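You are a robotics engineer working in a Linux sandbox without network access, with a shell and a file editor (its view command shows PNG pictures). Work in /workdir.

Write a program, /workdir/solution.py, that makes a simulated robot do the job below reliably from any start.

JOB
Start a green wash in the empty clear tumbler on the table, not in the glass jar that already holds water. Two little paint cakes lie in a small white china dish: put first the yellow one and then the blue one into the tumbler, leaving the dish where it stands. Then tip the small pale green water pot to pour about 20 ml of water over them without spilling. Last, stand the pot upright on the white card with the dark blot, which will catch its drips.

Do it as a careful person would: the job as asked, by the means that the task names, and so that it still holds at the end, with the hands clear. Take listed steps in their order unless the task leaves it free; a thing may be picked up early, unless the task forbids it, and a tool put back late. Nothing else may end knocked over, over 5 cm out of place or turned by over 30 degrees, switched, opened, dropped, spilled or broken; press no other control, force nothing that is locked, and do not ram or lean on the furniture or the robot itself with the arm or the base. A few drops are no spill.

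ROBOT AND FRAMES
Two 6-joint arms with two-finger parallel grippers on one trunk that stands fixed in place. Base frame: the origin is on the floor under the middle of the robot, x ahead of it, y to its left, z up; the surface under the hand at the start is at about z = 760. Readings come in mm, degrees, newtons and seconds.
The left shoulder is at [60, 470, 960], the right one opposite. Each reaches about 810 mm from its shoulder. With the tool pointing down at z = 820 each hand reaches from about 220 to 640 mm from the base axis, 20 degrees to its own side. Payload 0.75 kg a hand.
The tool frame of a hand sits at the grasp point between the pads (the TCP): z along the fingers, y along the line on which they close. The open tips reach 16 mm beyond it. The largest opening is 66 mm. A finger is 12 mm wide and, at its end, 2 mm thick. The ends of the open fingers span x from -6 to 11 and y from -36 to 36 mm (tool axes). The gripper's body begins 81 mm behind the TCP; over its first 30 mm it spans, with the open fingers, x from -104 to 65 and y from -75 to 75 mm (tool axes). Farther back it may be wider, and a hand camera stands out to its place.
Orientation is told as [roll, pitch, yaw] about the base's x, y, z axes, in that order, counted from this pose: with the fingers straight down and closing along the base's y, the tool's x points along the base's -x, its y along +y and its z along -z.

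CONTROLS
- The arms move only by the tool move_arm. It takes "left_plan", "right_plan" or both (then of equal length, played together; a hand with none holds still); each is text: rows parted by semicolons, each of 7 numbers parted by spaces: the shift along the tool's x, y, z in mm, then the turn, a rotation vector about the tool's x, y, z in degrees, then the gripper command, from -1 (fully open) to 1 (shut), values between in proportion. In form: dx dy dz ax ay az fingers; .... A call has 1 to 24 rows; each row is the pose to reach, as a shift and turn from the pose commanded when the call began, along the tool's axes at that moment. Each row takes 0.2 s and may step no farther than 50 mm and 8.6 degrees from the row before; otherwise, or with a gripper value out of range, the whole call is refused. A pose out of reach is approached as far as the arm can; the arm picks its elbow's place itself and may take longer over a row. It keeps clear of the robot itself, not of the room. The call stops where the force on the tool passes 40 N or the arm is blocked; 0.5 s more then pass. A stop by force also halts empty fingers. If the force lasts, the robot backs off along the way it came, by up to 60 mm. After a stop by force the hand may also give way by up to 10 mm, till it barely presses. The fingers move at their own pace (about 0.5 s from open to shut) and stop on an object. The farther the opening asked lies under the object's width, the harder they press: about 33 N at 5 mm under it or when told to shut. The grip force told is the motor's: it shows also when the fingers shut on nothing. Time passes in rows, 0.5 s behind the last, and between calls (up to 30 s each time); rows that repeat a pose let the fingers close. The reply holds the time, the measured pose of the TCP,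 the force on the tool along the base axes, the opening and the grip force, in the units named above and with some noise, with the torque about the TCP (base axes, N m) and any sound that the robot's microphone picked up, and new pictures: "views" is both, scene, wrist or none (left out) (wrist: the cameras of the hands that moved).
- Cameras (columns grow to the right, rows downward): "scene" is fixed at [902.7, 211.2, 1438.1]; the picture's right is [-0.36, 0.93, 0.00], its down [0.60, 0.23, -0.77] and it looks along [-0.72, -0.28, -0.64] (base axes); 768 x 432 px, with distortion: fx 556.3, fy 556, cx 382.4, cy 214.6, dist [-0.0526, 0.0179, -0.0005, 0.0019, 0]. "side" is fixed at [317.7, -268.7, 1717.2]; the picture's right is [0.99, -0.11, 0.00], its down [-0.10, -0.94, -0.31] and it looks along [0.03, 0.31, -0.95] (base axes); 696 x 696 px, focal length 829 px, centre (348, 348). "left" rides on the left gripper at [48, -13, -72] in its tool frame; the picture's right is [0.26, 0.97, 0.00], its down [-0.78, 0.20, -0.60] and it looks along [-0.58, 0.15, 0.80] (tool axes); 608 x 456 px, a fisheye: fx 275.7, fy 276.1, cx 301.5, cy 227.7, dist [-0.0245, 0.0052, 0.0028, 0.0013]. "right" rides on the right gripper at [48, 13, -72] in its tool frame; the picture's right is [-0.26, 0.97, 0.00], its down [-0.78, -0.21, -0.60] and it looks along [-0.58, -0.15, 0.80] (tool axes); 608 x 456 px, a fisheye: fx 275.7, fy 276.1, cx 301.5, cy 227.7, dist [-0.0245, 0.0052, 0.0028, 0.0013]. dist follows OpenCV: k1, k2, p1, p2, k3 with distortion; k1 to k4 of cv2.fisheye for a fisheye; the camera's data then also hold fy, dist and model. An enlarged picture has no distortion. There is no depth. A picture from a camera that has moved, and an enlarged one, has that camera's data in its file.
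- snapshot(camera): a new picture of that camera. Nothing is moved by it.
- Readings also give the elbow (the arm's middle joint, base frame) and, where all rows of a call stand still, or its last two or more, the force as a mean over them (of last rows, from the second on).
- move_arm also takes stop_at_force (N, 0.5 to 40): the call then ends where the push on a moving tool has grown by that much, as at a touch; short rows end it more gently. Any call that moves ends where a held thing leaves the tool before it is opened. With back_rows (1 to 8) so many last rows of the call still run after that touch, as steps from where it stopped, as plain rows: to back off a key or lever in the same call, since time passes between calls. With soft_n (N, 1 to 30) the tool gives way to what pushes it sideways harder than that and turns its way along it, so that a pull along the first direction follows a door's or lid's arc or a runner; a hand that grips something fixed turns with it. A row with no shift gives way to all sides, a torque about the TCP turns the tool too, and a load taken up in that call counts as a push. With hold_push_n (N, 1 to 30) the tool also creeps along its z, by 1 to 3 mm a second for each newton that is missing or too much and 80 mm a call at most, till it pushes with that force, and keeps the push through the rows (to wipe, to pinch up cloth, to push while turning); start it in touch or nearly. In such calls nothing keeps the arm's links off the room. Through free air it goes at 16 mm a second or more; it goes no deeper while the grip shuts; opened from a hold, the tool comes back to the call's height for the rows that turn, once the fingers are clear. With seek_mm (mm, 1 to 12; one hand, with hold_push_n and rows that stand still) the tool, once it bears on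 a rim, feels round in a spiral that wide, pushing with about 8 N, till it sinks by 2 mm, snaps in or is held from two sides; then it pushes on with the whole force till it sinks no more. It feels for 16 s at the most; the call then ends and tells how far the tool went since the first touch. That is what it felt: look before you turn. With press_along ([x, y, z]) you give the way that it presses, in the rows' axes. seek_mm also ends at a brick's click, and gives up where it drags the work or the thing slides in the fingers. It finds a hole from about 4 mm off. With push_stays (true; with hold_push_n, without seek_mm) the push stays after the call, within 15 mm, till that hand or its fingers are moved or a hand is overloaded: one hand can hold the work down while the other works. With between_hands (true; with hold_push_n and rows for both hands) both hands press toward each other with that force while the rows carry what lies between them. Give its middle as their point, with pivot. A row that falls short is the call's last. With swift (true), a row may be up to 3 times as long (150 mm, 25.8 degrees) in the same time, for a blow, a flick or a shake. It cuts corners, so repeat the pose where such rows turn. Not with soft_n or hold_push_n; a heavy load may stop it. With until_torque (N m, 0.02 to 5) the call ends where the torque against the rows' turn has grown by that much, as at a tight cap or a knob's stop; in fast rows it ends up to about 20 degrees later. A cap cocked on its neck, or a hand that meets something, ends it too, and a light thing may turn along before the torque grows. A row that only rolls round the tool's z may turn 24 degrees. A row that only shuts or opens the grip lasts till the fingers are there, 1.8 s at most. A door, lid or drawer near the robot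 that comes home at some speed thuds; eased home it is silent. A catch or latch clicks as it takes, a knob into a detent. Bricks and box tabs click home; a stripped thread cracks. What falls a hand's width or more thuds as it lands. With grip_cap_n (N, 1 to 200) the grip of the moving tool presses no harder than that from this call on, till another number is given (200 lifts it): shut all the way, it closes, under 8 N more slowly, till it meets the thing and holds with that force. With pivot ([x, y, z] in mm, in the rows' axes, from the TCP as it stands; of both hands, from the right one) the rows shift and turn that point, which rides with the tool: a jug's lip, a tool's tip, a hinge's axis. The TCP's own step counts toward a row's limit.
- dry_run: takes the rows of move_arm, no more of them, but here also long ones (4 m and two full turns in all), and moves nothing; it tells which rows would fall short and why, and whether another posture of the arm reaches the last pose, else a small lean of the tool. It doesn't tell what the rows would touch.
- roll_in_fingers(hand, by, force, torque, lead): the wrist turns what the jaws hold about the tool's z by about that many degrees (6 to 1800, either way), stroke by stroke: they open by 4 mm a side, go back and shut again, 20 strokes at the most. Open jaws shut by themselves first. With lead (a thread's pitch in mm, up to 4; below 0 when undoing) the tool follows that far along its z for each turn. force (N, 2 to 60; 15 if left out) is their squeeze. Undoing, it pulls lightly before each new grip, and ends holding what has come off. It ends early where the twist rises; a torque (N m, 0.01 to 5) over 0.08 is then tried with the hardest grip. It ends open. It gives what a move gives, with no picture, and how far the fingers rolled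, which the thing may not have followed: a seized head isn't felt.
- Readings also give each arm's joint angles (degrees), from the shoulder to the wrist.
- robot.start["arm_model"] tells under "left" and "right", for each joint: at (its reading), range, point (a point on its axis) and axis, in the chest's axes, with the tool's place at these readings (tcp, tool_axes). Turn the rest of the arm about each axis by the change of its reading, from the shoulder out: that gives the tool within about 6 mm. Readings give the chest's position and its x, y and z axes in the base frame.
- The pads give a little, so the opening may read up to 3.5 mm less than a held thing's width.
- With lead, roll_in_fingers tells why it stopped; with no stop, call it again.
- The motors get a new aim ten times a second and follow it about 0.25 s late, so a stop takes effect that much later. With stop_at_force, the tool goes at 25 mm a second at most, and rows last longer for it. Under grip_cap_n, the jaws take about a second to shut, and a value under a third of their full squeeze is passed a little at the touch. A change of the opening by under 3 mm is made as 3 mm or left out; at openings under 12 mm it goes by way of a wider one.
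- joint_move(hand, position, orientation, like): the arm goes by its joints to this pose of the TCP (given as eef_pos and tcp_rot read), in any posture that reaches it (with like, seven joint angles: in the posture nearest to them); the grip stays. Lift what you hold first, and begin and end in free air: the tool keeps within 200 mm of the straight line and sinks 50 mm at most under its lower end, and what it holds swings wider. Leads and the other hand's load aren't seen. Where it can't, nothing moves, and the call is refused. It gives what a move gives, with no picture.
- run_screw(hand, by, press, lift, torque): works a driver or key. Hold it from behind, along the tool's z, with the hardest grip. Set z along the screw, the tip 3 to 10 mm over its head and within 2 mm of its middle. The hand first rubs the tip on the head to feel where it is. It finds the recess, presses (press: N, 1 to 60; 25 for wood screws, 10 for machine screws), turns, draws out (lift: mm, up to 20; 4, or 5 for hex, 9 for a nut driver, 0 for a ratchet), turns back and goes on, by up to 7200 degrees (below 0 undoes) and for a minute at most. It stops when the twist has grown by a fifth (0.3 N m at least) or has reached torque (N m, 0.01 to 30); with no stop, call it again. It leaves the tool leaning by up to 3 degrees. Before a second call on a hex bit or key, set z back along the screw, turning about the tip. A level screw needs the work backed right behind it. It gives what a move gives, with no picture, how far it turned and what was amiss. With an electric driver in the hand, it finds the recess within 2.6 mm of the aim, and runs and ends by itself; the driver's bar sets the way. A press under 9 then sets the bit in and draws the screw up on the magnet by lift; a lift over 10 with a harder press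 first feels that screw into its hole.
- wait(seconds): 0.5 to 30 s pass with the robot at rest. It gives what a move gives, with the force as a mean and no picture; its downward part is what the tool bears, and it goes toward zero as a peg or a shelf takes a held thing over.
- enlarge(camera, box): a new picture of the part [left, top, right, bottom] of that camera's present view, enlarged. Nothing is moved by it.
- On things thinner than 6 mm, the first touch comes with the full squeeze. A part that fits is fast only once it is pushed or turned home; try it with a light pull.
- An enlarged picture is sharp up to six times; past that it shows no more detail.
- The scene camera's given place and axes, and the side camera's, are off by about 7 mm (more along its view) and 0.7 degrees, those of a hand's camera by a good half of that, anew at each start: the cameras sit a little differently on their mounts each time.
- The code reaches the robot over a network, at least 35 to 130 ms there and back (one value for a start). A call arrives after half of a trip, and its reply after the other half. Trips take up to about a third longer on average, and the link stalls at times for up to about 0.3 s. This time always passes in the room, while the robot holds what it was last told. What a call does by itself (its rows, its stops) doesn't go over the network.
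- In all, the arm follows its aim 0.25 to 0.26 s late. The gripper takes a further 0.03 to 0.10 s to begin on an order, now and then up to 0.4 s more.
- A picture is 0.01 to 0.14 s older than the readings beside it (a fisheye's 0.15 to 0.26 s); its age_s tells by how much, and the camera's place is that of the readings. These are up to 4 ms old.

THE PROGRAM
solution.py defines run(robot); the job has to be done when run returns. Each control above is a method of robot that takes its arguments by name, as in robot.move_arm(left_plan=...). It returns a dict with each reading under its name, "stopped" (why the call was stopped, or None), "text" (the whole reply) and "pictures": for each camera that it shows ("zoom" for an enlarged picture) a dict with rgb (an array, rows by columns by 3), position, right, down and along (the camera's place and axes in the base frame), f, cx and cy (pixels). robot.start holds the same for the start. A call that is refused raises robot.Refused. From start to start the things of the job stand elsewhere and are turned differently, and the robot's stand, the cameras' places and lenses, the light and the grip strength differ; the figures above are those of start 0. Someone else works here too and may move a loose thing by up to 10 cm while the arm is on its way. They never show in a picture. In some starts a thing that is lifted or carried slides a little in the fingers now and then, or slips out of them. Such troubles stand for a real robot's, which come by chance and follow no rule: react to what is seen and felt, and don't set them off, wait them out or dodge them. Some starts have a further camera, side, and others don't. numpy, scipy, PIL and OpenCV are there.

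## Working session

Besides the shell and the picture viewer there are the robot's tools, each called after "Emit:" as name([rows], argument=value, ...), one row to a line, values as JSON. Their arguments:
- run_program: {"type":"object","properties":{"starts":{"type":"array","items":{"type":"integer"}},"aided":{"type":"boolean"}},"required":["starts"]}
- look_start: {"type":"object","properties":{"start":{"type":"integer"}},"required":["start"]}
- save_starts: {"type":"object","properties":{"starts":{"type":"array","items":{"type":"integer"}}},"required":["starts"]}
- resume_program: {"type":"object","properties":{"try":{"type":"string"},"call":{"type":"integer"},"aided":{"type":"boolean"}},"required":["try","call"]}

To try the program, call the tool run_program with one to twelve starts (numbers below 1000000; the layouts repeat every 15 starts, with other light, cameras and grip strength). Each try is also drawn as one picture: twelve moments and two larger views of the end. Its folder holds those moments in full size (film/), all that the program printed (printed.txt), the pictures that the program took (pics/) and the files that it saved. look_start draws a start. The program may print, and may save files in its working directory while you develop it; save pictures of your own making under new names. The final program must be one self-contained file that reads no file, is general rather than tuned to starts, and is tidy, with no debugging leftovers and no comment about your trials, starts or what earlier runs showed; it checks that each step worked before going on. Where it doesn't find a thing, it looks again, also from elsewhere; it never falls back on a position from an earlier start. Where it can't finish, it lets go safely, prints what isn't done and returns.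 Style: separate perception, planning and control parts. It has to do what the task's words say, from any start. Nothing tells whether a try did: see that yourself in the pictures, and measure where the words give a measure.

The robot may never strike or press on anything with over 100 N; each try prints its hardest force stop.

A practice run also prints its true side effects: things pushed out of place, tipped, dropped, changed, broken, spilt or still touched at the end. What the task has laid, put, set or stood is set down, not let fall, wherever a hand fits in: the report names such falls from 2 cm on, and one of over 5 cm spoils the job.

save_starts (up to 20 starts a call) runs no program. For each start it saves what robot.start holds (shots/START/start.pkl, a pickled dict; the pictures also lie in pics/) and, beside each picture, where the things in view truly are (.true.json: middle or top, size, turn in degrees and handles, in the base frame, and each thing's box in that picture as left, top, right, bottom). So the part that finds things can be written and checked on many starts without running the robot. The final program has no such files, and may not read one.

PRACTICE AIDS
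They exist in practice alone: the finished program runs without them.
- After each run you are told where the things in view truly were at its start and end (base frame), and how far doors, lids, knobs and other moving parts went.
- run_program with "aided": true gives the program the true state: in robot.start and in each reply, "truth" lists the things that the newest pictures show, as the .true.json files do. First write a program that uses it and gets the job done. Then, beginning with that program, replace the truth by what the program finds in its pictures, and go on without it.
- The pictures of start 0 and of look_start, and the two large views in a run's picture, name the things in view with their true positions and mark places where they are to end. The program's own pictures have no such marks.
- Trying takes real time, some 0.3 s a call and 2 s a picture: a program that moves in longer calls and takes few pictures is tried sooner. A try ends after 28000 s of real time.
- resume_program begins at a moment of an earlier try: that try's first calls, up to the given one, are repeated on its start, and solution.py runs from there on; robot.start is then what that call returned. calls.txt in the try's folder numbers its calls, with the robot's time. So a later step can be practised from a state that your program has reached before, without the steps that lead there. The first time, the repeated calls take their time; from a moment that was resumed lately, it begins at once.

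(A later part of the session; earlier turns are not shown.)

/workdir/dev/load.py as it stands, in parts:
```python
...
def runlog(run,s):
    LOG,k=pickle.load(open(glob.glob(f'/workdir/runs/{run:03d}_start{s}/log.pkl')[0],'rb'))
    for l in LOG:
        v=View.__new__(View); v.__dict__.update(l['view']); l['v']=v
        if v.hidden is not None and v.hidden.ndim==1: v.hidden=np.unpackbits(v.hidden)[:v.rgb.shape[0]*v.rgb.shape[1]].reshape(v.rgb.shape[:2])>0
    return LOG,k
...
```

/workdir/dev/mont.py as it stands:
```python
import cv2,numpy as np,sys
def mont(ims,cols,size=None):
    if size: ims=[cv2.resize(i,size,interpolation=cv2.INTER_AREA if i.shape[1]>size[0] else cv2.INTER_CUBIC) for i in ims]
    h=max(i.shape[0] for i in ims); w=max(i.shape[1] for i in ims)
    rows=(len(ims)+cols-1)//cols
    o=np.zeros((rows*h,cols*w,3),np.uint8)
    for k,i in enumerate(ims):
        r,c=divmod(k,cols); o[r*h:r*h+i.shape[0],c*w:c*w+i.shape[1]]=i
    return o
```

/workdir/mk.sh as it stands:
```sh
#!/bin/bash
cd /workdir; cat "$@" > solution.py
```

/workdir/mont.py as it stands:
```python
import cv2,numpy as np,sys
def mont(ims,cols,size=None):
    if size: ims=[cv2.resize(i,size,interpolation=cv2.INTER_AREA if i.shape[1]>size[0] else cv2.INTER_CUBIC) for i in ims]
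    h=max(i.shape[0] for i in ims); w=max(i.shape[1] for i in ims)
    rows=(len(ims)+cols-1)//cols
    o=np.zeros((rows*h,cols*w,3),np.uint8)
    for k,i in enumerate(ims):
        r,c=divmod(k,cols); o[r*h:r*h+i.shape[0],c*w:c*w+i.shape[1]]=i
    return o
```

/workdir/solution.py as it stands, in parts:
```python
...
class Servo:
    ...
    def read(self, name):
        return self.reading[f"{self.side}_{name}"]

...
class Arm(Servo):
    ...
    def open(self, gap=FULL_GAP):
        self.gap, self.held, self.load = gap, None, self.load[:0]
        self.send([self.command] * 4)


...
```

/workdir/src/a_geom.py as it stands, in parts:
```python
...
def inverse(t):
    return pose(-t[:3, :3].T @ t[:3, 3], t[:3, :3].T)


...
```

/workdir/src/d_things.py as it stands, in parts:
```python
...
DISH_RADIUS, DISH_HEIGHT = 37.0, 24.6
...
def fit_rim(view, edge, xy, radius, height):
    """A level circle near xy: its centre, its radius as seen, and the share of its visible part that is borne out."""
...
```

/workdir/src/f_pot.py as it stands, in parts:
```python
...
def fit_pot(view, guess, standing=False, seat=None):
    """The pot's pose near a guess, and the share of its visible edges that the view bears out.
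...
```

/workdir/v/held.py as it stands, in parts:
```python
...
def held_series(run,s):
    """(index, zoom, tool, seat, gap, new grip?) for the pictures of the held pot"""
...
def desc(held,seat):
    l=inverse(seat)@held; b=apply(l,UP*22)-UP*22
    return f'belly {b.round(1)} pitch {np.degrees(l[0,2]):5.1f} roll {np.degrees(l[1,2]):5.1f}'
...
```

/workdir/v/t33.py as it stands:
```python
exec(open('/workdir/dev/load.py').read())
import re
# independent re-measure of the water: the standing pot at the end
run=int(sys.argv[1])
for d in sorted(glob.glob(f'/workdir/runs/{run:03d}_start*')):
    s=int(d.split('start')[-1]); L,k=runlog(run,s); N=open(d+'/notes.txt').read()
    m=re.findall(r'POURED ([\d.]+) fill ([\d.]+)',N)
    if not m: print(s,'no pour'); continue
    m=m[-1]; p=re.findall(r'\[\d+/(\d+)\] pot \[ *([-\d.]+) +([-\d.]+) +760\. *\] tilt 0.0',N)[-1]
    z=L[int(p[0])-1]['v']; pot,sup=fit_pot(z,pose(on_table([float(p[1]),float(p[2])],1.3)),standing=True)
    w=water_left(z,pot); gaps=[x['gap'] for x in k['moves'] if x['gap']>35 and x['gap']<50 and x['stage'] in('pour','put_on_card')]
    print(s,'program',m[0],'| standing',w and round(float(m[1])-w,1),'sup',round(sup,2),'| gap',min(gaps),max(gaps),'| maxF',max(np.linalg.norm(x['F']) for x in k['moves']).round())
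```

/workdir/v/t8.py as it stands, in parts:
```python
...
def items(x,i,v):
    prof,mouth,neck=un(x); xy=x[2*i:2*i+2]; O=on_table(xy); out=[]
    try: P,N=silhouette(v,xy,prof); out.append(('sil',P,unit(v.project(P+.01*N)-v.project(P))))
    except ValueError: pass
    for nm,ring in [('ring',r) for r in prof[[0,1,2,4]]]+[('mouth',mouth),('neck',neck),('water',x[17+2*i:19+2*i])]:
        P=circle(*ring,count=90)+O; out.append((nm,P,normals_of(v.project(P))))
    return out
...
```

```bash
cd /workdir && echo >> src/h_arm.py && ./mk.sh src/*.py && python - <<'E'
import ast,re,collections
s=open('solution.py').read(); t=ast.parse(s)
names=[]
for n in t.body:
    if isinstance(n,(ast.FunctionDef,ast.ClassDef)):
        names.append(n.name)
        if isinstance(n,ast.ClassDef): names+=[m.name for m in n.body if isinstance(m,ast.FunctionDef) and not m.name.startswith('__')]
    elif isinstance(n,ast.Assign): names+=[x.id for g in n.targets for x in ast.walk(g) if isinstance(x,ast.Name)]
words=collections.Counter(re.findall(r'\w+',s))
print('unused',[n for n in names if words[n]<2])
print('dups',[n for n,c in collections.Counter(n.name for n in t.body if isinstance(n,(ast.FunctionDef,ast.ClassDef))).items() if c>1])
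for f in ast.walk(t):
    if isinstance(f,ast.FunctionDef):
        st={x.id for x in ast.walk(f) if isinstance(x,ast.Name) and isinstance(x.ctx,ast.Store)}|{a.arg for a in f.args.args}
        ld={x.id for x in ast.walk(f) if isinstance(x,ast.Name) and isinstance(x.ctx,ast.Load)}
        if st-ld-{'_','self'}: print(f.name,st-ld-{'_','self'})
print([m.start() for m in re.finditer(r'[^\n]\n\n# =====',s)], len(s.split('\n')), max(map(len,s.split('\n'))))
print(re.findall(r'open\(|pickle|truth|import .*',s))
E
./mk.sh src/*.py dev/dbg.py && python -c "import solution"
```

```text
unused []
dups []
[504] 2451 120
['import collections', 'import copy', 'import itertools', 'import cv2', 'import numpy as np', 'import least_squares', 'import Rotation', 'open(', 'open(', 'open(', 'open(', 'open(', 'open(', 'open(']
```

Emit:
run_program(starts=[131,132,133,134,135,136,137,138,140,142])

```text
start 131: the program ran to its end; ended at 384 s after 191 calls; force stops 0; side effects: none; picture: runs/054_start131/film.png
truly, at the start (base frame, mm): lemon yellow cake middle [470.0, 151.0, 768.0], turned -90.0 degrees; spare rinsing glass middle [487.0, -1.0, 806.0], turned 67.0 degrees; cobalt blue cake middle [481.0, 140.0, 776.0], turned -92.0 degrees; celadon water pot middle [542.0, -132.0, 787.0], turned -138.0 degrees; blotted card middle [399.0, -224.0, 761.0], turned 3.0 degrees; china tinting dish middle [475.0, 150.0, 772.0], turned -90.0 degrees; supply drawer middle [532.0, -150.0, 665.0], slid to 0.0 (shut 0.0, open 320.0)
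truly, at the end (base frame, mm): lemon yellow cake middle [492.0, -7.0, 776.0], turned -80.0 degrees; spare rinsing glass middle [487.0, -1.0, 806.0], turned 67.0 degrees; cobalt blue cake middle [493.0, -5.0, 784.0], turned -2.0 degrees; celadon water pot middle [399.0, -223.0, 789.0], turned -128.0 degrees; blotted card middle [399.0, -224.0, 761.0], turned 3.0 degrees; embosser lever middle [667.0, -460.0, 969.0], turned to -0.0 degrees (shut 0.0, open 50.0)
truly, parts that move: supply drawer slides from 0 (shut) to 320 (open) mm: 0 at the start, 0 to 0 on the way, 0 at the end; right ribbon tab turns from 0 (shut) to 50 (open) degrees: -1 at the start, -1 to -1 on the way, -1 at the end; embosser lever turns from 0 (shut) to 50 (open) degrees: -0 at the start, -0 to -0 on the way, -0 at the end; left ribbon tab turns from 0 (shut) to 50 (open) degrees: -0 at the start, -0 to -0 on the way, -0 at the end; embossing die slides from 0 (shut) to 12 (open) mm: 0 at the start, 0 to 0 on the way, 0 at the end
Done: both cakes and about 21 ml of water are in the tumbler, and the pot is on the card.

start 132: the program ran to its end; ended at 375 s after 191 calls; force stops 0; side effects: none; picture: runs/054_start132/film.png
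truly, at the start (base frame, mm): lemon yellow cake middle [470.0, 151.0, 768.0], turned -90.0 degrees; spare rinsing glass middle [354.0, 78.0, 806.0], turned 122.0 degrees; cobalt blue cake middle [481.0, 140.0, 776.0], turned -92.0 degrees; celadon water pot middle [461.0, -47.0, 787.0], turned -78.0 degrees; blotted card middle [395.0, -182.0, 761.0], turned -162.0 degrees; china tinting dish middle [475.0, 150.0, 772.0], turned -90.0 degrees; trial card middle [586.0, -185.0, 761.0], turned -94.0 degrees
truly, at the end (base frame, mm): lemon yellow cake middle [350.0, 78.0, 776.0], turned 156.0 degrees; spare rinsing glass middle [354.0, 78.0, 806.0], turned 122.0 degrees; cobalt blue cake middle [343.0, 79.0, 784.0], turned 116.0 degrees; celadon water pot middle [395.0, -183.0, 789.0], turned -76.0 degrees; blotted card middle [395.0, -182.0, 761.0], turned -162.0 degrees; embosser lever middle [667.0, -460.0, 969.0], turned to -0.0 degrees (shut 0.0, open 50.0)
truly, parts that move: embosser lever turns from 0 (shut) to 50 (open) degrees: -0 at the start, -0 to -0 on the way, -0 at the end; left ribbon tab turns from 0 (shut) to 50 (open) degrees: -0 at the start, -0 to -0 on the way, -0 at the end; right ribbon tab turns from 0 (shut) to 50 (open) degrees: -1 at the start, -1 to -1 on the way, -1 at the end; embossing die slides from 0 (shut) to 12 (open) mm: 0 at the start, 0 to 0 on the way, 0 at the end
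Done: both cakes and about 21 ml of water are in the tumbler, and the pot is on the card.

start 133: the program ran to its end; ended at 445 s after 241 calls; force stops 0; side effects: none; picture: runs/054_start133/film.png
truly, at the start (base frame, mm): lemon yellow cake middle [420.0, 201.0, 768.0], turned -90.0 degrees; spare rinsing glass middle [470.0, 67.0, 806.0], turned 87.0 degrees; cobalt blue cake middle [431.0, 190.0, 776.0], turned -92.0 degrees; celadon water pot middle [487.0, -86.0, 787.0], turned -178.0 degrees; blotted card middle [329.0, -6.0, 761.0], turned 97.0 degrees; china tinting dish middle [425.0, 200.0, 772.0], turned -90.0 degrees
truly, at the end (base frame, mm): lemon yellow cake middle [466.0, 69.0, 776.0], turned -44.0 degrees; spare rinsing glass middle [470.0, 67.0, 806.0], turned 87.0 degrees; cobalt blue cake middle [468.0, 68.0, 784.0], turned 140.0 degrees; celadon water pot middle [329.0, -4.0, 789.0], turned -163.0 degrees; blotted card middle [329.0, -6.0, 761.0], turned 97.0 degrees; embosser lever middle [617.0, -410.0, 969.0], turned to -0.0 degrees (shut 0.0, open 50.0); china tinting dish middle [420.0, 200.0, 772.0], turned -90.0 degrees
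truly, parts that move: embosser lever turns from 0 (shut) to 50 (open) degrees: -0 at the start, -0 to -0 on the way, -0 at the end; embossing die slides from 0 (shut) to 12 (open) mm: 0 at the start, 0 to 0 on the way, 0 at the end; right ribbon tab turns from 0 (shut) to 50 (open) degrees: -1 at the start, -1 to -1 on the way, -1 at the end; left ribbon tab turns from 0 (shut) to 50 (open) degrees: -0 at the start, -0 to -0 on the way, -0 at the end; brass hook turns from 0 (shut) to 80 (open) degrees: -0 at the start, -0 to -0 on the way, -0 at the end
Trying again: the pot has turned too far in the fingers.
Trying again: the tumbler is out of reach with this grip.
Done: both cakes and about 21 ml of water are in the tumbler, and the pot is on the card.

start 134: the program ran to its end; ended at 359 s after 188 calls; force stops 0; side effects: none; picture: runs/054_start134/film.png
truly, at the start (base frame, mm): lemon yellow cake middle [370.0, 151.0, 768.0], turned -90.0 degrees; spare rinsing glass middle [337.0, 39.0, 806.0], turned -178.0 degrees; cobalt blue cake middle [381.0, 140.0, 776.0], turned -92.0 degrees; celadon water pot middle [418.0, -74.0, 787.0], turned 123.0 degrees; blotted card middle [284.0, -89.0, 761.0], turned -21.0 degrees; china tinting dish middle [375.0, 150.0, 772.0], turned -90.0 degrees; quill pen middle [534.0, 189.0, 763.0], turned -91.0 degrees; brown pencil stub middle [546.0, 183.0, 762.0], turned -92.0 degrees; trial card middle [584.0, -185.0, 761.0], turned -94.0 degrees; fine red brush middle [559.0, 189.0, 761.0], turned -91.0 degrees; dip pen middle [575.0, 178.0, 764.0], turned -90.0 degrees
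truly, at the end (base frame, mm): lemon yellow cake middle [334.0, 41.0, 776.0], turned -57.0 degrees; spare rinsing glass middle [337.0, 39.0, 806.0], turned -178.0 degrees; cobalt blue cake middle [350.0, 41.0, 780.0], turned 131.0 degrees; celadon water pot middle [288.0, -87.0, 789.0], turned 145.0 degrees; blotted card middle [284.0, -89.0, 761.0], turned -21.0 degrees; embosser lever middle [567.0, -460.0, 969.0], turned to -0.0 degrees (shut 0.0, open 50.0); watercolour block middle [532.0, 485.0, 765.0], turned -87.0 degrees; embossing die middle [632.0, -460.0, 817.0], slid to 0.0 (shut 0.0, open 12.0); mop brush middle [485.0, 720.0, 765.0], turned 88.0 degrees
truly, parts that move: right ribbon tab turns from 0 (shut) to 50 (open) degrees: -1 at the start, -1 to -1 on the way, -1 at the end; embosser lever turns from 0 (shut) to 50 (open) degrees: -0 at the start, -0 to -0 on the way, -0 at the end; embossing die slides from 0 (shut) to 12 (open) mm: 0 at the start, 0 to 0 on the way, 0 at the end; left ribbon tab turns from 0 (shut) to 50 (open) degrees: -0 at the start, -0 to -0 on the way, -0 at the end; brass hook turns from 0 (shut) to 80 (open) degrees: -0 at the start, -0 to -0 on the way, -0 at the end
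Done: both cakes and about 20 ml of water are in the tumbler, and the pot is on the card.

start 135: the program ran to its end; ended at 369 s after 193 calls; force stops 0; side effects: none; picture: runs/054_start135/film.png
truly, at the start (base frame, mm): lemon yellow cake middle [420.0, 201.0, 768.0], turned -90.0 degrees; spare rinsing glass middle [483.0, -3.0, 806.0], turned 97.0 degrees; cobalt blue cake middle [430.0, 190.0, 776.0], turned -92.0 degrees; celadon water pot middle [471.0, -132.0, 787.0], turned 164.0 degrees; blotted card middle [375.0, -214.0, 761.0], turned 96.0 degrees; china tinting dish middle [425.0, 200.0, 772.0], turned -90.0 degrees; embosser lever middle [617.0, -410.0, 969.0], turned to -0.0 degrees (shut 0.0, open 50.0); trial card middle [607.0, -135.0, 761.0], turned -94.0 degrees
truly, at the end (base frame, mm): lemon yellow cake middle [492.0, -13.0, 776.0], turned -44.0 degrees; spare rinsing glass middle [483.0, -3.0, 806.0], turned 97.0 degrees; cobalt blue cake middle [472.0, 9.0, 776.0], turned 139.0 degrees; celadon water pot middle [374.0, -214.0, 789.0], turned 173.0 degrees; blotted card middle [375.0, -214.0, 761.0], turned 96.0 degrees; embosser lever middle [617.0, -410.0, 969.0], turned to -0.0 degrees (shut 0.0, open 50.0); china tinting dish middle [425.0, 200.0, 772.0], turned -90.0 degrees; watercolour block middle [582.0, 535.0, 765.0], turned -87.0 degrees
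truly, parts that move: embosser lever turns from 0 (shut) to 50 (open) degrees: -0 at the start, -0 to -0 on the way, -0 at the end; embossing die slides from 0 (shut) to 12 (open) mm: 0 at the start, 0 to 0 on the way, 0 at the end; left ribbon tab turns from 0 (shut) to 50 (open) degrees: -0 at the start, -0 to -0 on the way, -0 at the end; right ribbon tab turns from 0 (shut) to 50 (open) degrees: -1 at the start, -1 to -1 on the way, -1 at the end
Done: both cakes and about 21 ml of water are in the tumbler, and the pot is on the card.

start 136: the program ran to its end; ended at 396 s after 196 calls; force stops 0; side effects: none; picture: runs/054_start136/film.png
truly, at the start (base frame, mm): lemon yellow cake middle [520.0, 201.0, 768.0], turned -90.0 degrees; spare rinsing glass middle [419.0, 74.0, 806.0], turned 163.0 degrees; cobalt blue cake middle [530.0, 190.0, 776.0], turned -92.0 degrees; celadon water pot middle [530.0, -172.0, 787.0], turned -67.0 degrees; blotted card middle [411.0, -115.0, 761.0], turned 119.0 degrees; china tinting dish middle [525.0, 200.0, 772.0], turned -90.0 degrees; trial card middle [633.0, -135.0, 761.0], turned -94.0 degrees
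truly, at the end (base frame, mm): lemon yellow cake middle [415.0, 77.0, 776.0], turned 133.0 degrees; spare rinsing glass middle [419.0, 74.0, 806.0], turned 164.0 degrees; cobalt blue cake middle [416.0, 77.0, 784.0], turned 133.0 degrees; celadon water pot middle [411.0, -114.0, 789.0], turned -54.0 degrees; blotted card middle [411.0, -115.0, 761.0], turned 119.0 degrees
truly, parts that move: right ribbon tab turns from 0 (shut) to 50 (open) degrees: -1 at the start, -1 to -1 on the way, -1 at the end; supply drawer slides from 0 (shut) to 320 (open) mm: 0 at the start, 0 to 0 on the way, 0 at the end; embosser lever turns from 0 (shut) to 50 (open) degrees: -0 at the start, -0 to -0 on the way, -0 at the end; left ribbon tab turns from 0 (shut) to 50 (open) degrees: -0 at the start, -0 to -0 on the way, -0 at the end; embossing die slides from 0 (shut) to 12 (open) mm: 0 at the start, 0 to 0 on the way, 0 at the end
Done: both cakes and about 20 ml of water are in the tumbler, and the pot is on the card.

start 137: the program ran to its end; ended at 364 s after 187 calls; force stops 0; side effects: none; picture: runs/054_start137/film.png
truly, at the start (base frame, mm): lemon yellow cake middle [370.0, 151.0, 768.0], turned -90.0 degrees; spare rinsing glass middle [338.0, 45.0, 806.0], turned -76.0 degrees; cobalt blue cake middle [380.0, 140.0, 776.0], turned -92.0 degrees; celadon water pot middle [440.0, -54.0, 787.0], turned -117.0 degrees; blotted card middle [351.0, -229.0, 761.0], turned 147.0 degrees; china tinting dish middle [375.0, 150.0, 772.0], turned -90.0 degrees; quill pen middle [534.0, 189.0, 763.0], turned -91.0 degrees
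truly, at the end (base frame, mm): lemon yellow cake middle [330.0, 46.0, 776.0], turned -56.0 degrees; spare rinsing glass middle [338.0, 45.0, 806.0], turned -76.0 degrees; cobalt blue cake middle [352.0, 49.0, 776.0], turned -67.0 degrees; celadon water pot middle [350.0, -227.0, 789.0], turned -107.0 degrees; blotted card middle [351.0, -229.0, 761.0], turned 147.0 degrees; embosser lever middle [567.0, -460.0, 969.0], turned to -0.0 degrees (shut 0.0, open 50.0); watercolour block middle [532.0, 485.0, 765.0], turned -87.0 degrees; embossing die middle [632.0, -460.0, 817.0], slid to 0.0 (shut 0.0, open 12.0)
truly, parts that move: left ribbon tab turns from 0 (shut) to 50 (open) degrees: -0 at the start, -0 to -0 on the way, -0 at the end; right ribbon tab turns from 0 (shut) to 50 (open) degrees: -1 at the start, -1 to -1 on the way, -1 at the end; embosser lever turns from 0 (shut) to 50 (open) degrees: -0 at the start, -0 to -0 on the way, -0 at the end; embossing die slides from 0 (shut) to 12 (open) mm: 0 at the start, 0 to 0 on the way, 0 at the end
Done: both cakes and about 20 ml of water are in the tumbler, and the pot is on the card.

start 138: the program ran to its end; ended at 353 s after 187 calls; force stops 0; side effects: none; picture: runs/054_start138/film.png
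truly, at the start (base frame, mm): lemon yellow cake middle [370.0, 351.0, 768.0], turned -90.0 degrees; spare rinsing glass middle [286.0, 230.0, 806.0], turned -23.0 degrees; cobalt blue cake middle [380.0, 340.0, 776.0], turned -92.0 degrees; celadon water pot middle [438.0, 167.0, 787.0], turned 112.0 degrees; blotted card middle [304.0, 30.0, 761.0], turned 27.0 degrees; embosser lever middle [567.0, -260.0, 969.0], turned to -0.0 degrees (shut 0.0, open 50.0); china tinting dish middle [375.0, 350.0, 772.0], turned -90.0 degrees; quill pen middle [534.0, 389.0, 763.0], turned -91.0 degrees; embossing die middle [632.0, -260.0, 817.0], slid to 0.0 (shut 0.0, open 12.0); brown pencil stub middle [546.0, 383.0, 762.0], turned -92.0 degrees; fine red brush middle [559.0, 389.0, 761.0], turned -91.0 degrees; dip pen middle [575.0, 378.0, 764.0], turned -90.0 degrees; natural sponge middle [625.0, 475.0, 779.0]; slant palette middle [626.0, 383.0, 772.0], turned -90.0 degrees; cut glass dish middle [625.0, 478.0, 774.0], turned -90.0 degrees; wooden cover middle [625.0, 381.0, 763.0], turned -90.0 degrees
truly, at the end (base frame, mm): spare rinsing glass middle [286.0, 230.0, 806.0], turned -22.0 degrees; celadon water pot middle [304.0, 29.0, 789.0], turned 83.0 degrees; blotted card middle [304.0, 30.0, 761.0], turned 27.0 degrees; china tinting dish middle [377.0, 349.0, 772.0], turned -86.0 degrees; embosser lever middle [567.0, -260.0, 969.0], turned to -0.0 degrees (shut 0.0, open 50.0); quill pen middle [534.0, 389.0, 763.0], turned -91.0 degrees; brown pencil stub middle [546.0, 383.0, 762.0], turned -92.0 degrees; fine red brush middle [559.0, 389.0, 761.0], turned -91.0 degrees; dip pen middle [575.0, 378.0, 764.0], turned -90.0 degrees
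truly, parts that move: embosser lever turns from 0 (shut) to 50 (open) degrees: -0 at the start, -0 to -0 on the way, -0 at the end; embossing die slides from 0 (shut) to 12 (open) mm: 0 at the start, 0 to 0 on the way, 0 at the end; right ribbon tab turns from 0 (shut) to 50 (open) degrees: -1 at the start, -1 to -1 on the way, -1 at the end; left ribbon tab turns from 0 (shut) to 50 (open) degrees: -0 at the start, -0 to -0 on the way, -0 at the end
Done: both cakes and about 20 ml of water are in the tumbler, and the pot is on the card.

start 140: the program ran to its end; ended at 383 s after 195 calls; force stops 0; side effects: none; picture: runs/054_start140/film.png
truly, at the start (base frame, mm): lemon yellow cake middle [420.0, 201.0, 768.0], turned -90.0 degrees; spare rinsing glass middle [493.0, 3.0, 806.0], turned -166.0 degrees; cobalt blue cake middle [430.0, 190.0, 776.0], turned -92.0 degrees; celadon water pot middle [488.0, -94.0, 787.0], turned -113.0 degrees; blotted card middle [371.0, -165.0, 761.0], turned -111.0 degrees; china tinting dish middle [425.0, 200.0, 772.0], turned -90.0 degrees; quill pen middle [584.0, 239.0, 763.0], turned -91.0 degrees; embosser lever middle [617.0, -410.0, 969.0], turned to -0.0 degrees (shut 0.0, open 50.0); brown pencil stub middle [596.0, 233.0, 762.0], turned -92.0 degrees; trial card middle [624.0, -135.0, 761.0], turned -94.0 degrees; fine red brush middle [609.0, 239.0, 761.0], turned -91.0 degrees; dip pen middle [625.0, 228.0, 764.0], turned -90.0 degrees
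truly, at the end (base frame, mm): lemon yellow cake middle [502.0, -11.0, 776.0], turned 128.0 degrees; spare rinsing glass middle [493.0, 3.0, 806.0], turned -166.0 degrees; cobalt blue cake middle [482.0, 17.0, 776.0], turned 108.0 degrees; celadon water pot middle [370.0, -165.0, 789.0], turned -109.0 degrees; blotted card middle [371.0, -165.0, 761.0], turned -111.0 degrees; embosser lever middle [617.0, -410.0, 969.0], turned to -0.0 degrees (shut 0.0, open 50.0); china tinting dish middle [426.0, 199.0, 772.0], turned -87.0 degrees
truly, parts that move: embosser lever turns from 0 (shut) to 50 (open) degrees: -0 at the start, -0 to -0 on the way, -0 at the end; right ribbon tab turns from 0 (shut) to 50 (open) degrees: -1 at the start, -1 to -1 on the way, -1 at the end; embossing die slides from 0 (shut) to 12 (open) mm: 0 at the start, 0 to 0 on the way, 0 at the end; left ribbon tab turns from 0 (shut) to 50 (open) degrees: -0 at the start, -0 to -0 on the way, -0 at the end; brass hook turns from 0 (shut) to 80 (open) degrees: -0 at the start, -0 to -0 on the way, -0 at the end
Done: both cakes and about 21 ml of water are in the tumbler, and the pot is on the card.

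start 142: the program ran to its end; ended at 377 s after 194 calls; force stops 0; side effects: none; picture: runs/054_start142/film.png
truly, at the start (base frame, mm): lemon yellow cake middle [420.0, 201.0, 768.0], turned -90.0 degrees; spare rinsing glass middle [484.0, 50.0, 806.0], turned -140.0 degrees; cobalt blue cake middle [430.0, 190.0, 776.0], turned -92.0 degrees; celadon water pot middle [489.0, -167.0, 787.0], turned -155.0 degrees; blotted card middle [320.0, -171.0, 761.0], turned -129.0 degrees; china tinting dish middle [425.0, 200.0, 772.0], turned -90.0 degrees; quill pen middle [584.0, 239.0, 763.0], turned -91.0 degrees; brown pencil stub middle [596.0, 233.0, 762.0], turned -92.0 degrees; fine red brush middle [609.0, 239.0, 761.0], turned -91.0 degrees; dip pen middle [625.0, 228.0, 764.0], turned -90.0 degrees; trial card middle [600.0, -135.0, 761.0], turned -94.0 degrees
truly, at the end (base frame, mm): lemon yellow cake middle [481.0, 52.0, 776.0], turned -68.0 degrees; spare rinsing glass middle [484.0, 50.0, 806.0], turned -140.0 degrees; cobalt blue cake middle [494.0, 35.0, 776.0], turned -156.0 degrees; celadon water pot middle [322.0, -169.0, 789.0], turned -147.0 degrees; blotted card middle [320.0, -171.0, 761.0], turned -129.0 degrees; embosser lever middle [617.0, -410.0, 969.0], turned to -0.0 degrees (shut 0.0, open 50.0); china tinting dish middle [426.0, 199.0, 772.0], turned -88.0 degrees; watercolour block middle [582.0, 535.0, 765.0], turned -87.0 degrees
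truly, parts that move: right ribbon tab turns from 0 (shut) to 50 (open) degrees: -1 at the start, -1 to -1 on the way, -1 at the end; embosser lever turns from 0 (shut) to 50 (open) degrees: -0 at the start, -0 to -0 on the way, -0 at the end; embossing die slides from 0 (shut) to 12 (open) mm: 0 at the start, 0 to 0 on the way, 0 at the end; left ribbon tab turns from 0 (shut) to 50 (open) degrees: -0 at the start, -0 to -0 on the way, -0 at the end
Done: both cakes and about 21 ml of water are in the tumbler, and the pot is on the card.
```

```bash
cd /workdir; python v/t33.py 054; sed -n '/===== pour/,$p' runs/054_start133/notes.txt | grep -v glide | cut -c1-150 | head -44; cat > v/t81.py <<'E'
exec(open('/workdir/v/held.py').read())
for e in held_series(54,133):
    if e['new']: held=e['seat']
    pot,sup=fit_pot(e['v'],e['tool']@held,seat=e['tool']@e['seat']); held=inverse(e['tool'])@pot
    print(e['i'],e['gap'],round(sup,2),desc(held,e['seat']))
E
python v/t81.py
```

```text
131 program 20.52 | standing 20.3 sup 0.68 | gap 46.1 46.3 | maxF 35.0
132 program 21.2 | standing 20.9 sup 0.72 | gap 46.8 46.8 | maxF 35.0
133 program 20.65 | standing 20.6 sup 0.83 | gap 45.7 46.1 | maxF 35.0
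134 program 20.47 | standing 20.3 sup 0.83 | gap 46.0 46.2 | maxF 26.0
135 program 21.26 | standing 20.8 sup 0.86 | gap 46.0 46.0 | maxF 35.0
136 program 20.46 | standing 20.5 sup 0.82 | gap 46.2 46.4 | maxF 28.0
137 program 20.38 | standing 19.7 sup 0.82 | gap 46.0 46.2 | maxF 23.0
138 program 20.05 | standing 19.5 sup 0.81 | gap 46.4 46.4 | maxF 26.0
140 program 20.5 | standing 20.2 sup 0.76 | gap 47.1 47.2 | maxF 38.0
142 program 20.77 | standing 20.8 sup 0.74 | gap 46.0 46.2 | maxF 39.0
[95/49] ===== pour clock 239.9 cpu 79.5
[98/53] pot [489.84 -85.42 760.  ] tilt 0.0 sup 0.81 from guess [ 0.64 -0.51  0.  ] 0.0
[98/53] level 33.5 0
[101/57] pot [489.36 -86.24 760.  ] tilt 0.0 sup 0.75 from guess [-0.48 -0.82  0.  ] 0.0
[103/59] pot [489.72 -85.87 760.  ] tilt 0.0 sup 0.86 from guess [0.37 0.37 0.  ] 0.0
[105/59] shut 45.7 tips [494.03 -75.17 778.7 ]
[107/63] pot [492.34 -85.75 804.17] tilt 0.73 sup 0.96 from guess [-1.46 -2.16 -1.05] 0.76
[109/67] pot [461.33 -13.64 807.12] tilt 0.34 sup 0.98 from guess [-0.29 -0.06  0.03] 0.23
[110/67] tip (np.float64(76.44025189180842), -1, 0.08) to 0 got 0.28 lip [457.67   6.88 904.28] clock 287.5
[111/68] rim dark_line [472.7   67.08] 38.86 0.8
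[111/69] pot [462.89 -11.6  848.96] tilt 2.3 sup 0.95 from guess [ 1.21 -0.09 -1.59] 2.53
[112/69] tip (np.float64(76.44025189180842), -1, 0.08) to 42.21 got 41.84 lip [457.54  63.91 893.97] clock 295.1
[113/70] rim dark_line [473.26  67.32] 38.68 0.98
[113/71] pot [508.93  82.29 866.14] tilt 39.9 sup 0.86 from guess [ 1.69 -0.46 -2.19] 5.63
[113/71] TROUBLE the pot has turned too far in the fingers
[114/71] tip (np.float64(76.44025189180842), -1, 0.08) to 0 got 0.11 lip [450.61 -32.01 907.99] clock 302.4
[115/71] RECOVERED
[116/75] pot [461.61 -12.6  850.89] tilt 3.15 sup 0.99 from guess [ 1.01  0.75 -1.14] 2.95
[116/75] plan set down [464.86  -2.76 873.15] [444.02 -47.12 829.11] [444.02 -47.12 782.11]
[122/76] open 65.8 tips [445.2  -47.02 782.84]
[124/76] open 65.8 tips [446.78 -45.29 885.48]
[124/76] TROUBLE the tumbler is out of reach with this grip
[126/76] open 65.8 tips [446.98 -44.97 886.  ]
[126/76] RECOVERED
[129/80] pot [441.78 -56.22 760.  ] tilt 0.0 sup 0.82 from guess [0.73 3.62 0.  ] 0.0
[132/84] pot [441.78 -57.44 760.  ] tilt 0.0 sup 0.99 from guess [ 0.   -1.22  0.  ] 0.0
[134/86] pot [441.73 -57.34 760.  ] tilt 0.0 sup 1.0 from guess [-0.05  0.1   0.  ] 0.0
[138/86] shut 46.1 tips [440.65 -47.4  776.97]
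[140/90] pot [439.32 -55.89 805.25] tilt 0.67 sup 0.98 from guess [-1.78  1.6  -1.7 ] 0.42
[142/94] pot [460.68 -11.1  807.35] tilt 0.47 sup 0.98 from guess [-0.29 -0.15 -0.34] 0.2
[143/94] tip (np.float64(76.40711940448648), -1, 0.08) to 0 got 0.18 lip [483.34 -10.28 903.3 ] clock 373.4
[144/95] rim dark_line [472.66  67.22] 38.89 0.79
[144/96] pot [465.03 -11.77 849.62] tilt 0.46 sup 0.94 from guess [0.   0.43 0.12] 0.1
[145/96] tip (np.float64(76.40711940448648), -1, 0.08) to 42.21 got 42.41 lip [459.32  65.98 899.19] clock 380.7
[146/97] rim dark_line [473.38  67.41] 38.69 0.96
[146/98] pot [510.25  80.12 873.43] tilt 42.55 sup 0.82 from guess [ 0.26 -0.17  0.42] 0.09
[147/98] tip (np.float64(76.40711940448648), -1, 0.08) to 77.93 got 77.37 lip [462.42  56.69 871.02] clock 387.9
[148/100] pot [501.57  99.46 879.29] tilt 77.77 sup 0.82 from guess [-0.19  0.17 -0.16] 0.18
[150/100] tip (np.float64(76.40711940448648), -1, 0.08) to 0 got 0.23 lip [480.85 -10.87 904.7 ] clock 402.2
[151/102] pot [461.51 -12.69 849.32] tilt 0.38 sup 0.98 from guess [ 0.1  -0.03 -0.12] 0.17
[151/102] level 12.85 0
[151/102] POURED 20.65 fill 33.5 tilt 77.73 hb 3.23
[151/102] ===== put_on_card clock 403.2 cpu 122.42
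[152/106] pot [460.91 -12.93 849.26] tilt 0.48 sup 0.97 from guess [-0.21 -0.06  0.29] 0.04
63 45.7 0.97 belly [-0.2 -2.  -0.4] pitch  -0.6 roll  -0.2
67 45.7 0.98 belly [-0.1 -1.5 -0.2] pitch  -0.5 roll  -0.0
69 45.9 0.94 belly [ 0.2 -2.1 -2. ] pitch  -2.9 roll  -0.0
71 45.7 0.84 belly [-1.4 -3.4 -5. ] pitch  -8.6 roll  -0.0
75 45.7 0.98 belly [-0.2 -1.9 -5.3] pitch -11.5 roll  -0.1
90 46.1 0.97 belly [-0.3  1.7 -1.2] pitch  -0.3 roll  -0.1
94 46.1 0.98 belly [-0.6  1.8 -1.3] pitch  -0.3 roll  -0.3
96 46.1 0.94 belly [-0.7  2.  -1.4] pitch  -0.2 roll  -0.3
98 46.1 0.82 belly [-1.   1.1 -1.4] pitch  -0.3 roll  -0.2
100 46.1 0.84 belly [-2.1  1.8 -2.5] pitch  -0.0 roll  -0.3
102 46.1 0.98 belly [-0.1  2.2 -1.2] pitch  -0.3 roll  -0.3
106 46.1 0.95 belly [-0.5  2.2 -1. ] pitch  -0.4 roll  -0.3
110 46.1 0.84 belly [-0.6  1.3 -1. ] pitch  -0.5 roll  -0.3
114 46.1 0.76 belly [-0.2  1.3 -0.6] pitch  -0.4 roll  -0.2
```

```bash
cd /workdir && sed -n '1,/===== pour/p' runs/054_start133/notes.txt | grep -E "white_edge|cake|shut|plan grip|glide" | cut -c1-170 | sed -n 1,42p
```

```text
[12/6] rim white_edge [427.26 200.96] 36.87 0.92
[13/8] rim white_edge [427.24 200.94] 36.95 0.97
[15/12] rim white_edge [427.5  200.75] 36.98 0.87
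[15/12] cake yellow [422.36 201.67 767.65] long [-0.  1.  0.] up [ 0.04 -0.    1.  ] 0
[15/12] cake blue [432.82 190.51 775.49] long [ 0.03  1.   -0.01] up [0.2  0.   0.98] 0
[15/12] plan grip [432.58 195.52 773.63] x [-0.03 -1.    0.  ] z [-0.2   0.01 -0.98] 16.0
[19/13] glide [437.   195.4  795.18] miss [-1.5   2.52 -0.36] 0.4 F [3.7, -2.4, 4.7]
[20/15] rim white_edge [427.41 200.63] 36.9 1.0
[20/15] cake blue [432.63 190.57 775.92] long [ 0.02  1.   -0.  ] up [ 0.21 -0.    0.98] 0
[20/15] cake yellow [422.29 201.62 768.16] long [-0.    1.   -0.02] up [0.02 0.02 1.  ] 0
[21/15] glide [434.11 192.53 782.88] miss [-0.98  1.86 -0.58] 0.32 F [4.1, -2.1, 5.3]
[22/15] glide [434.11 192.53 782.88] miss [ 0.2  -0.99 -0.17] 0.45 F [-13.0, 9.9, 3.4]
[23/15] glide [432.3  192.58 774.06] miss [-0.49  0.41 -0.24] 0.31 F [3.9, -3.1, 4.0]
[24/15] shut 14.8 tips [431.86 193.45 773.2 ]
[25/15] glide [431.86 193.45 788.2 ] miss [ 1.24 -1.4   0.79] 0.59 F [0.9, 0.2, -8.2]
[26/15] glide [433.1  192.06 811.24] miss [ 0.87 -0.7   0.36] 0.1 F [-0.6, 0.3, -9.5]
[27/15] glide [506.14 198.41 808.18] miss [-0.5  -0.27 -0.83] 0.33 F [-8.7, 5.3, 2.1]
[29/16] glide [506.14 198.41 767.18] miss [-3.5   1.85 -1.61] 0.25 F [-0.9, 0.0, 3.9]
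[30/16] glide [506.14 198.41 767.18] miss [ 0.54 -0.35  1.1 ] 0.09 F [-18.8, 10.9, 2.0]
[31/16] glide [506.14 198.41 759.18] miss [ 1.2  -0.61  4.81] 0.24 F [-2.6, 2.5, 11.3]
[37/18] rim white_edge [427.15 201.03] 36.91 0.92
[39/22] rim white_edge [427.51 200.81] 36.97 0.92
[39/22] cake yellow [422.38 201.76 767.15] long [-0.    1.    0.01] up [ 0.05 -0.01  1.  ] 0
[39/22] cake blue None 0
[39/22] plan grip [422.3  200.76 765.26] x [-0.  1.  0.] z [-0.05 -0.   -1.  ] 16.0
[42/23] glide [423.3  200.76 787.24] miss [-1.07  1.51 -0.5 ] 0.59 F [1.2, -1.9, 4.8]
[43/25] rim white_edge [427.48 200.89] 36.84 0.98
[43/25] cake yellow [422.32 201.83 767.36] long [-0.    1.    0.03] up [ 0.04 -0.03  1.  ] 0
[43/25] cake blue None 0
[44/25] glide [422.66 200.83 774.78] miss [-1.04  1.68 -0.56] 0.17 F [3.5, -2.5, 5.7]
[45/25] glide [422.66 200.83 774.78] miss [ 1.31 -0.18 -0.48] 0.35 F [-12.9, 10.5, 2.6]
[46/25] glide [422.66 200.83 774.78] miss [0.21 0.61 0.05] 0.21 F [-6.4, 4.5, -3.0]
[47/25] glide [422.25 200.83 765.79] miss [-0.19  0.81 -0.36] 0.21 F [5.0, -2.3, 7.3]
[48/25] shut 14.8 tips [422.39 201.54 765.32]
[49/25] glide [422.39 201.54 780.32] miss [ 1.56 -2.08  1.88] 0.38 F [-0.6, -0.9, -8.0]
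[53/28] glide [468.9   69.89 862.36] miss [-2.14  2.2  -4.55] 1.02 F [-10.0, 10.1, 1.9]
[55/29] glide [469.05  70.   828.62] miss [ 0.6  -0.3  -0.14] 0.08 F [6.1, -4.6, 5.0]
[56/29] glide [469.05  70.   814.62] miss [-0.92 -0.15 -0.16] 0.29 F [6.6, -4.7, 5.1]
[58/29] glide [469.05  70.   862.36] miss [ 1.61 -1.57  2.48] 0.65 F [-2.3, 1.4, -8.6]
[68/40] cake blue [507.77 195.15 765.34] long [-0.06  1.    0.04] up [ 0.06 -0.03  1.  ] 0
[68/40] cake yellow None 0
[68/40] plan grip [507.64 195.14 763.03] x [ 0.06 -1.    0.  ] z [-0.05 -0.   -1.  ] 16.0
```

```bash
cd /workdir && cat > v/t82.py <<'E'
exec(open('/workdir/dev/load.py').read())
L,k=runlog(54,133)
for i,l in enumerate(L):
    if l['tag'] in('look','fixed') and i>8 and i<70:
        xy,r,s=fit_rim(l['v'],white_edge,[426,201],DISH_RADIUS,DISH_HEIGHT)
        if s>0.6: print(i+1,'after move',l['n'],l['v'].camera,xy.round(1),round(s,2),end=' | ')
E
python v/t82.py
```

```text
10 after move 15 scene [426.2 200.8] 0.75 | 13 after move 18 left [427.1 200.4] 1.0 | 14 after move 20 left [427.6 200.3] 0.98 | 16 after move 28 left [427.6 200.3] 0.72 | 17 after move 37 left [426.8 200.9] 1.0 | 19 after move 39 left [427.1 200.7] 1.0 | 20 after move 39 scene [426.4 201.1] 0.85 | 23 after move 41 left [427.1 200.8] 1.0 | 24 after move 43 left [427.4 200.9] 0.98 | 26 after move 52 left [422.7 200.2] 1.0 | 27 after move 52 scene [422.2 201.4] 0.98 | 28 after move 52 side [422.4 200.8] 1.0 | 29 after move 54 left [422.7 200. ] 0.96 | 30 after move 62 left [422.6 200. ] 0.64 | 32 after move 64 left [422.6 201. ] 1.0 | 33 after move 64 scene [422.2 201.4] 0.97 | 35 after move 66 left [422.6 201. ] 1.0 | 37 after move 68 left [422.9 201. ] 0.89 | 38 after move 68 scene [422.1 201.4] 0.95 | 41 after move 71 left [422.6 200.5] 0.92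 | 42 after move 73 left [423.3 200.6] 0.85 | 44 after move 85 left [422.6 200. ] 0.89 | 45 after move 85 scene [422.2 201.4] 0.97 | 46 after move 85 side [422.4 200.8] 1.0 | 47 after move 87 left [422.6 199.9] 0.84 | 48 after move 95 left [422.6 199.9] 0.62 | 51 after move 98 scene [422.2 201.4] 0.96 | 52 after move 98 side [422.5 200.8] 1.0 | 54 after move 101 right [422.3 200.4] 0.86 | 55 after move 101 scene [422.2 201.4] 0.98 | 56 after move 101 side [422.5 200.8] 1.0 | 58 after move 103 right [430.4 198.4] 0.64 | 60 after move 107 right [428.1 199.4] 0.72 | 61 after move 107 scene [422.2 201.4] 0.95 | 62 after move 107 side [422.5 200.8] 1.0 | 64 after move 109 right [422.5 200.3] 0.78 | 65 after move 109 scene [422.2 201.4] 0.98 | 66 after move 109 side [422.5 200.8] 1.0 | 68 after move 111 right [422.5 200.2] 0.92 | 70 after move 113 right [422.8 200.1] 0.99 | 
```

```bash
cd /workdir && ./mk.sh src/*.py && cp solution.py old/final_055.py && python -c "import solution" && grep -nE "pickle|LOG|NOTES|say\(|truth|start [0-9]" solution.py; grep -n "print(" solution.py; md5sum solution.py
```

```text
1838:                print(f"Trying again: {trouble}.")
2444:            print(f"Not done: {'; '.join(list(steps)[number:])} ({trouble}).")
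2448:                print(f"The hand could not be taken away ({trouble}).")
2450:    print(f"Done: both cakes and about {pot.poured:.0f} ml of water are in the tumbler, and the pot is on the card.")
2aaa2a911cc1fb33a16a871decdfc349  solution.py
```

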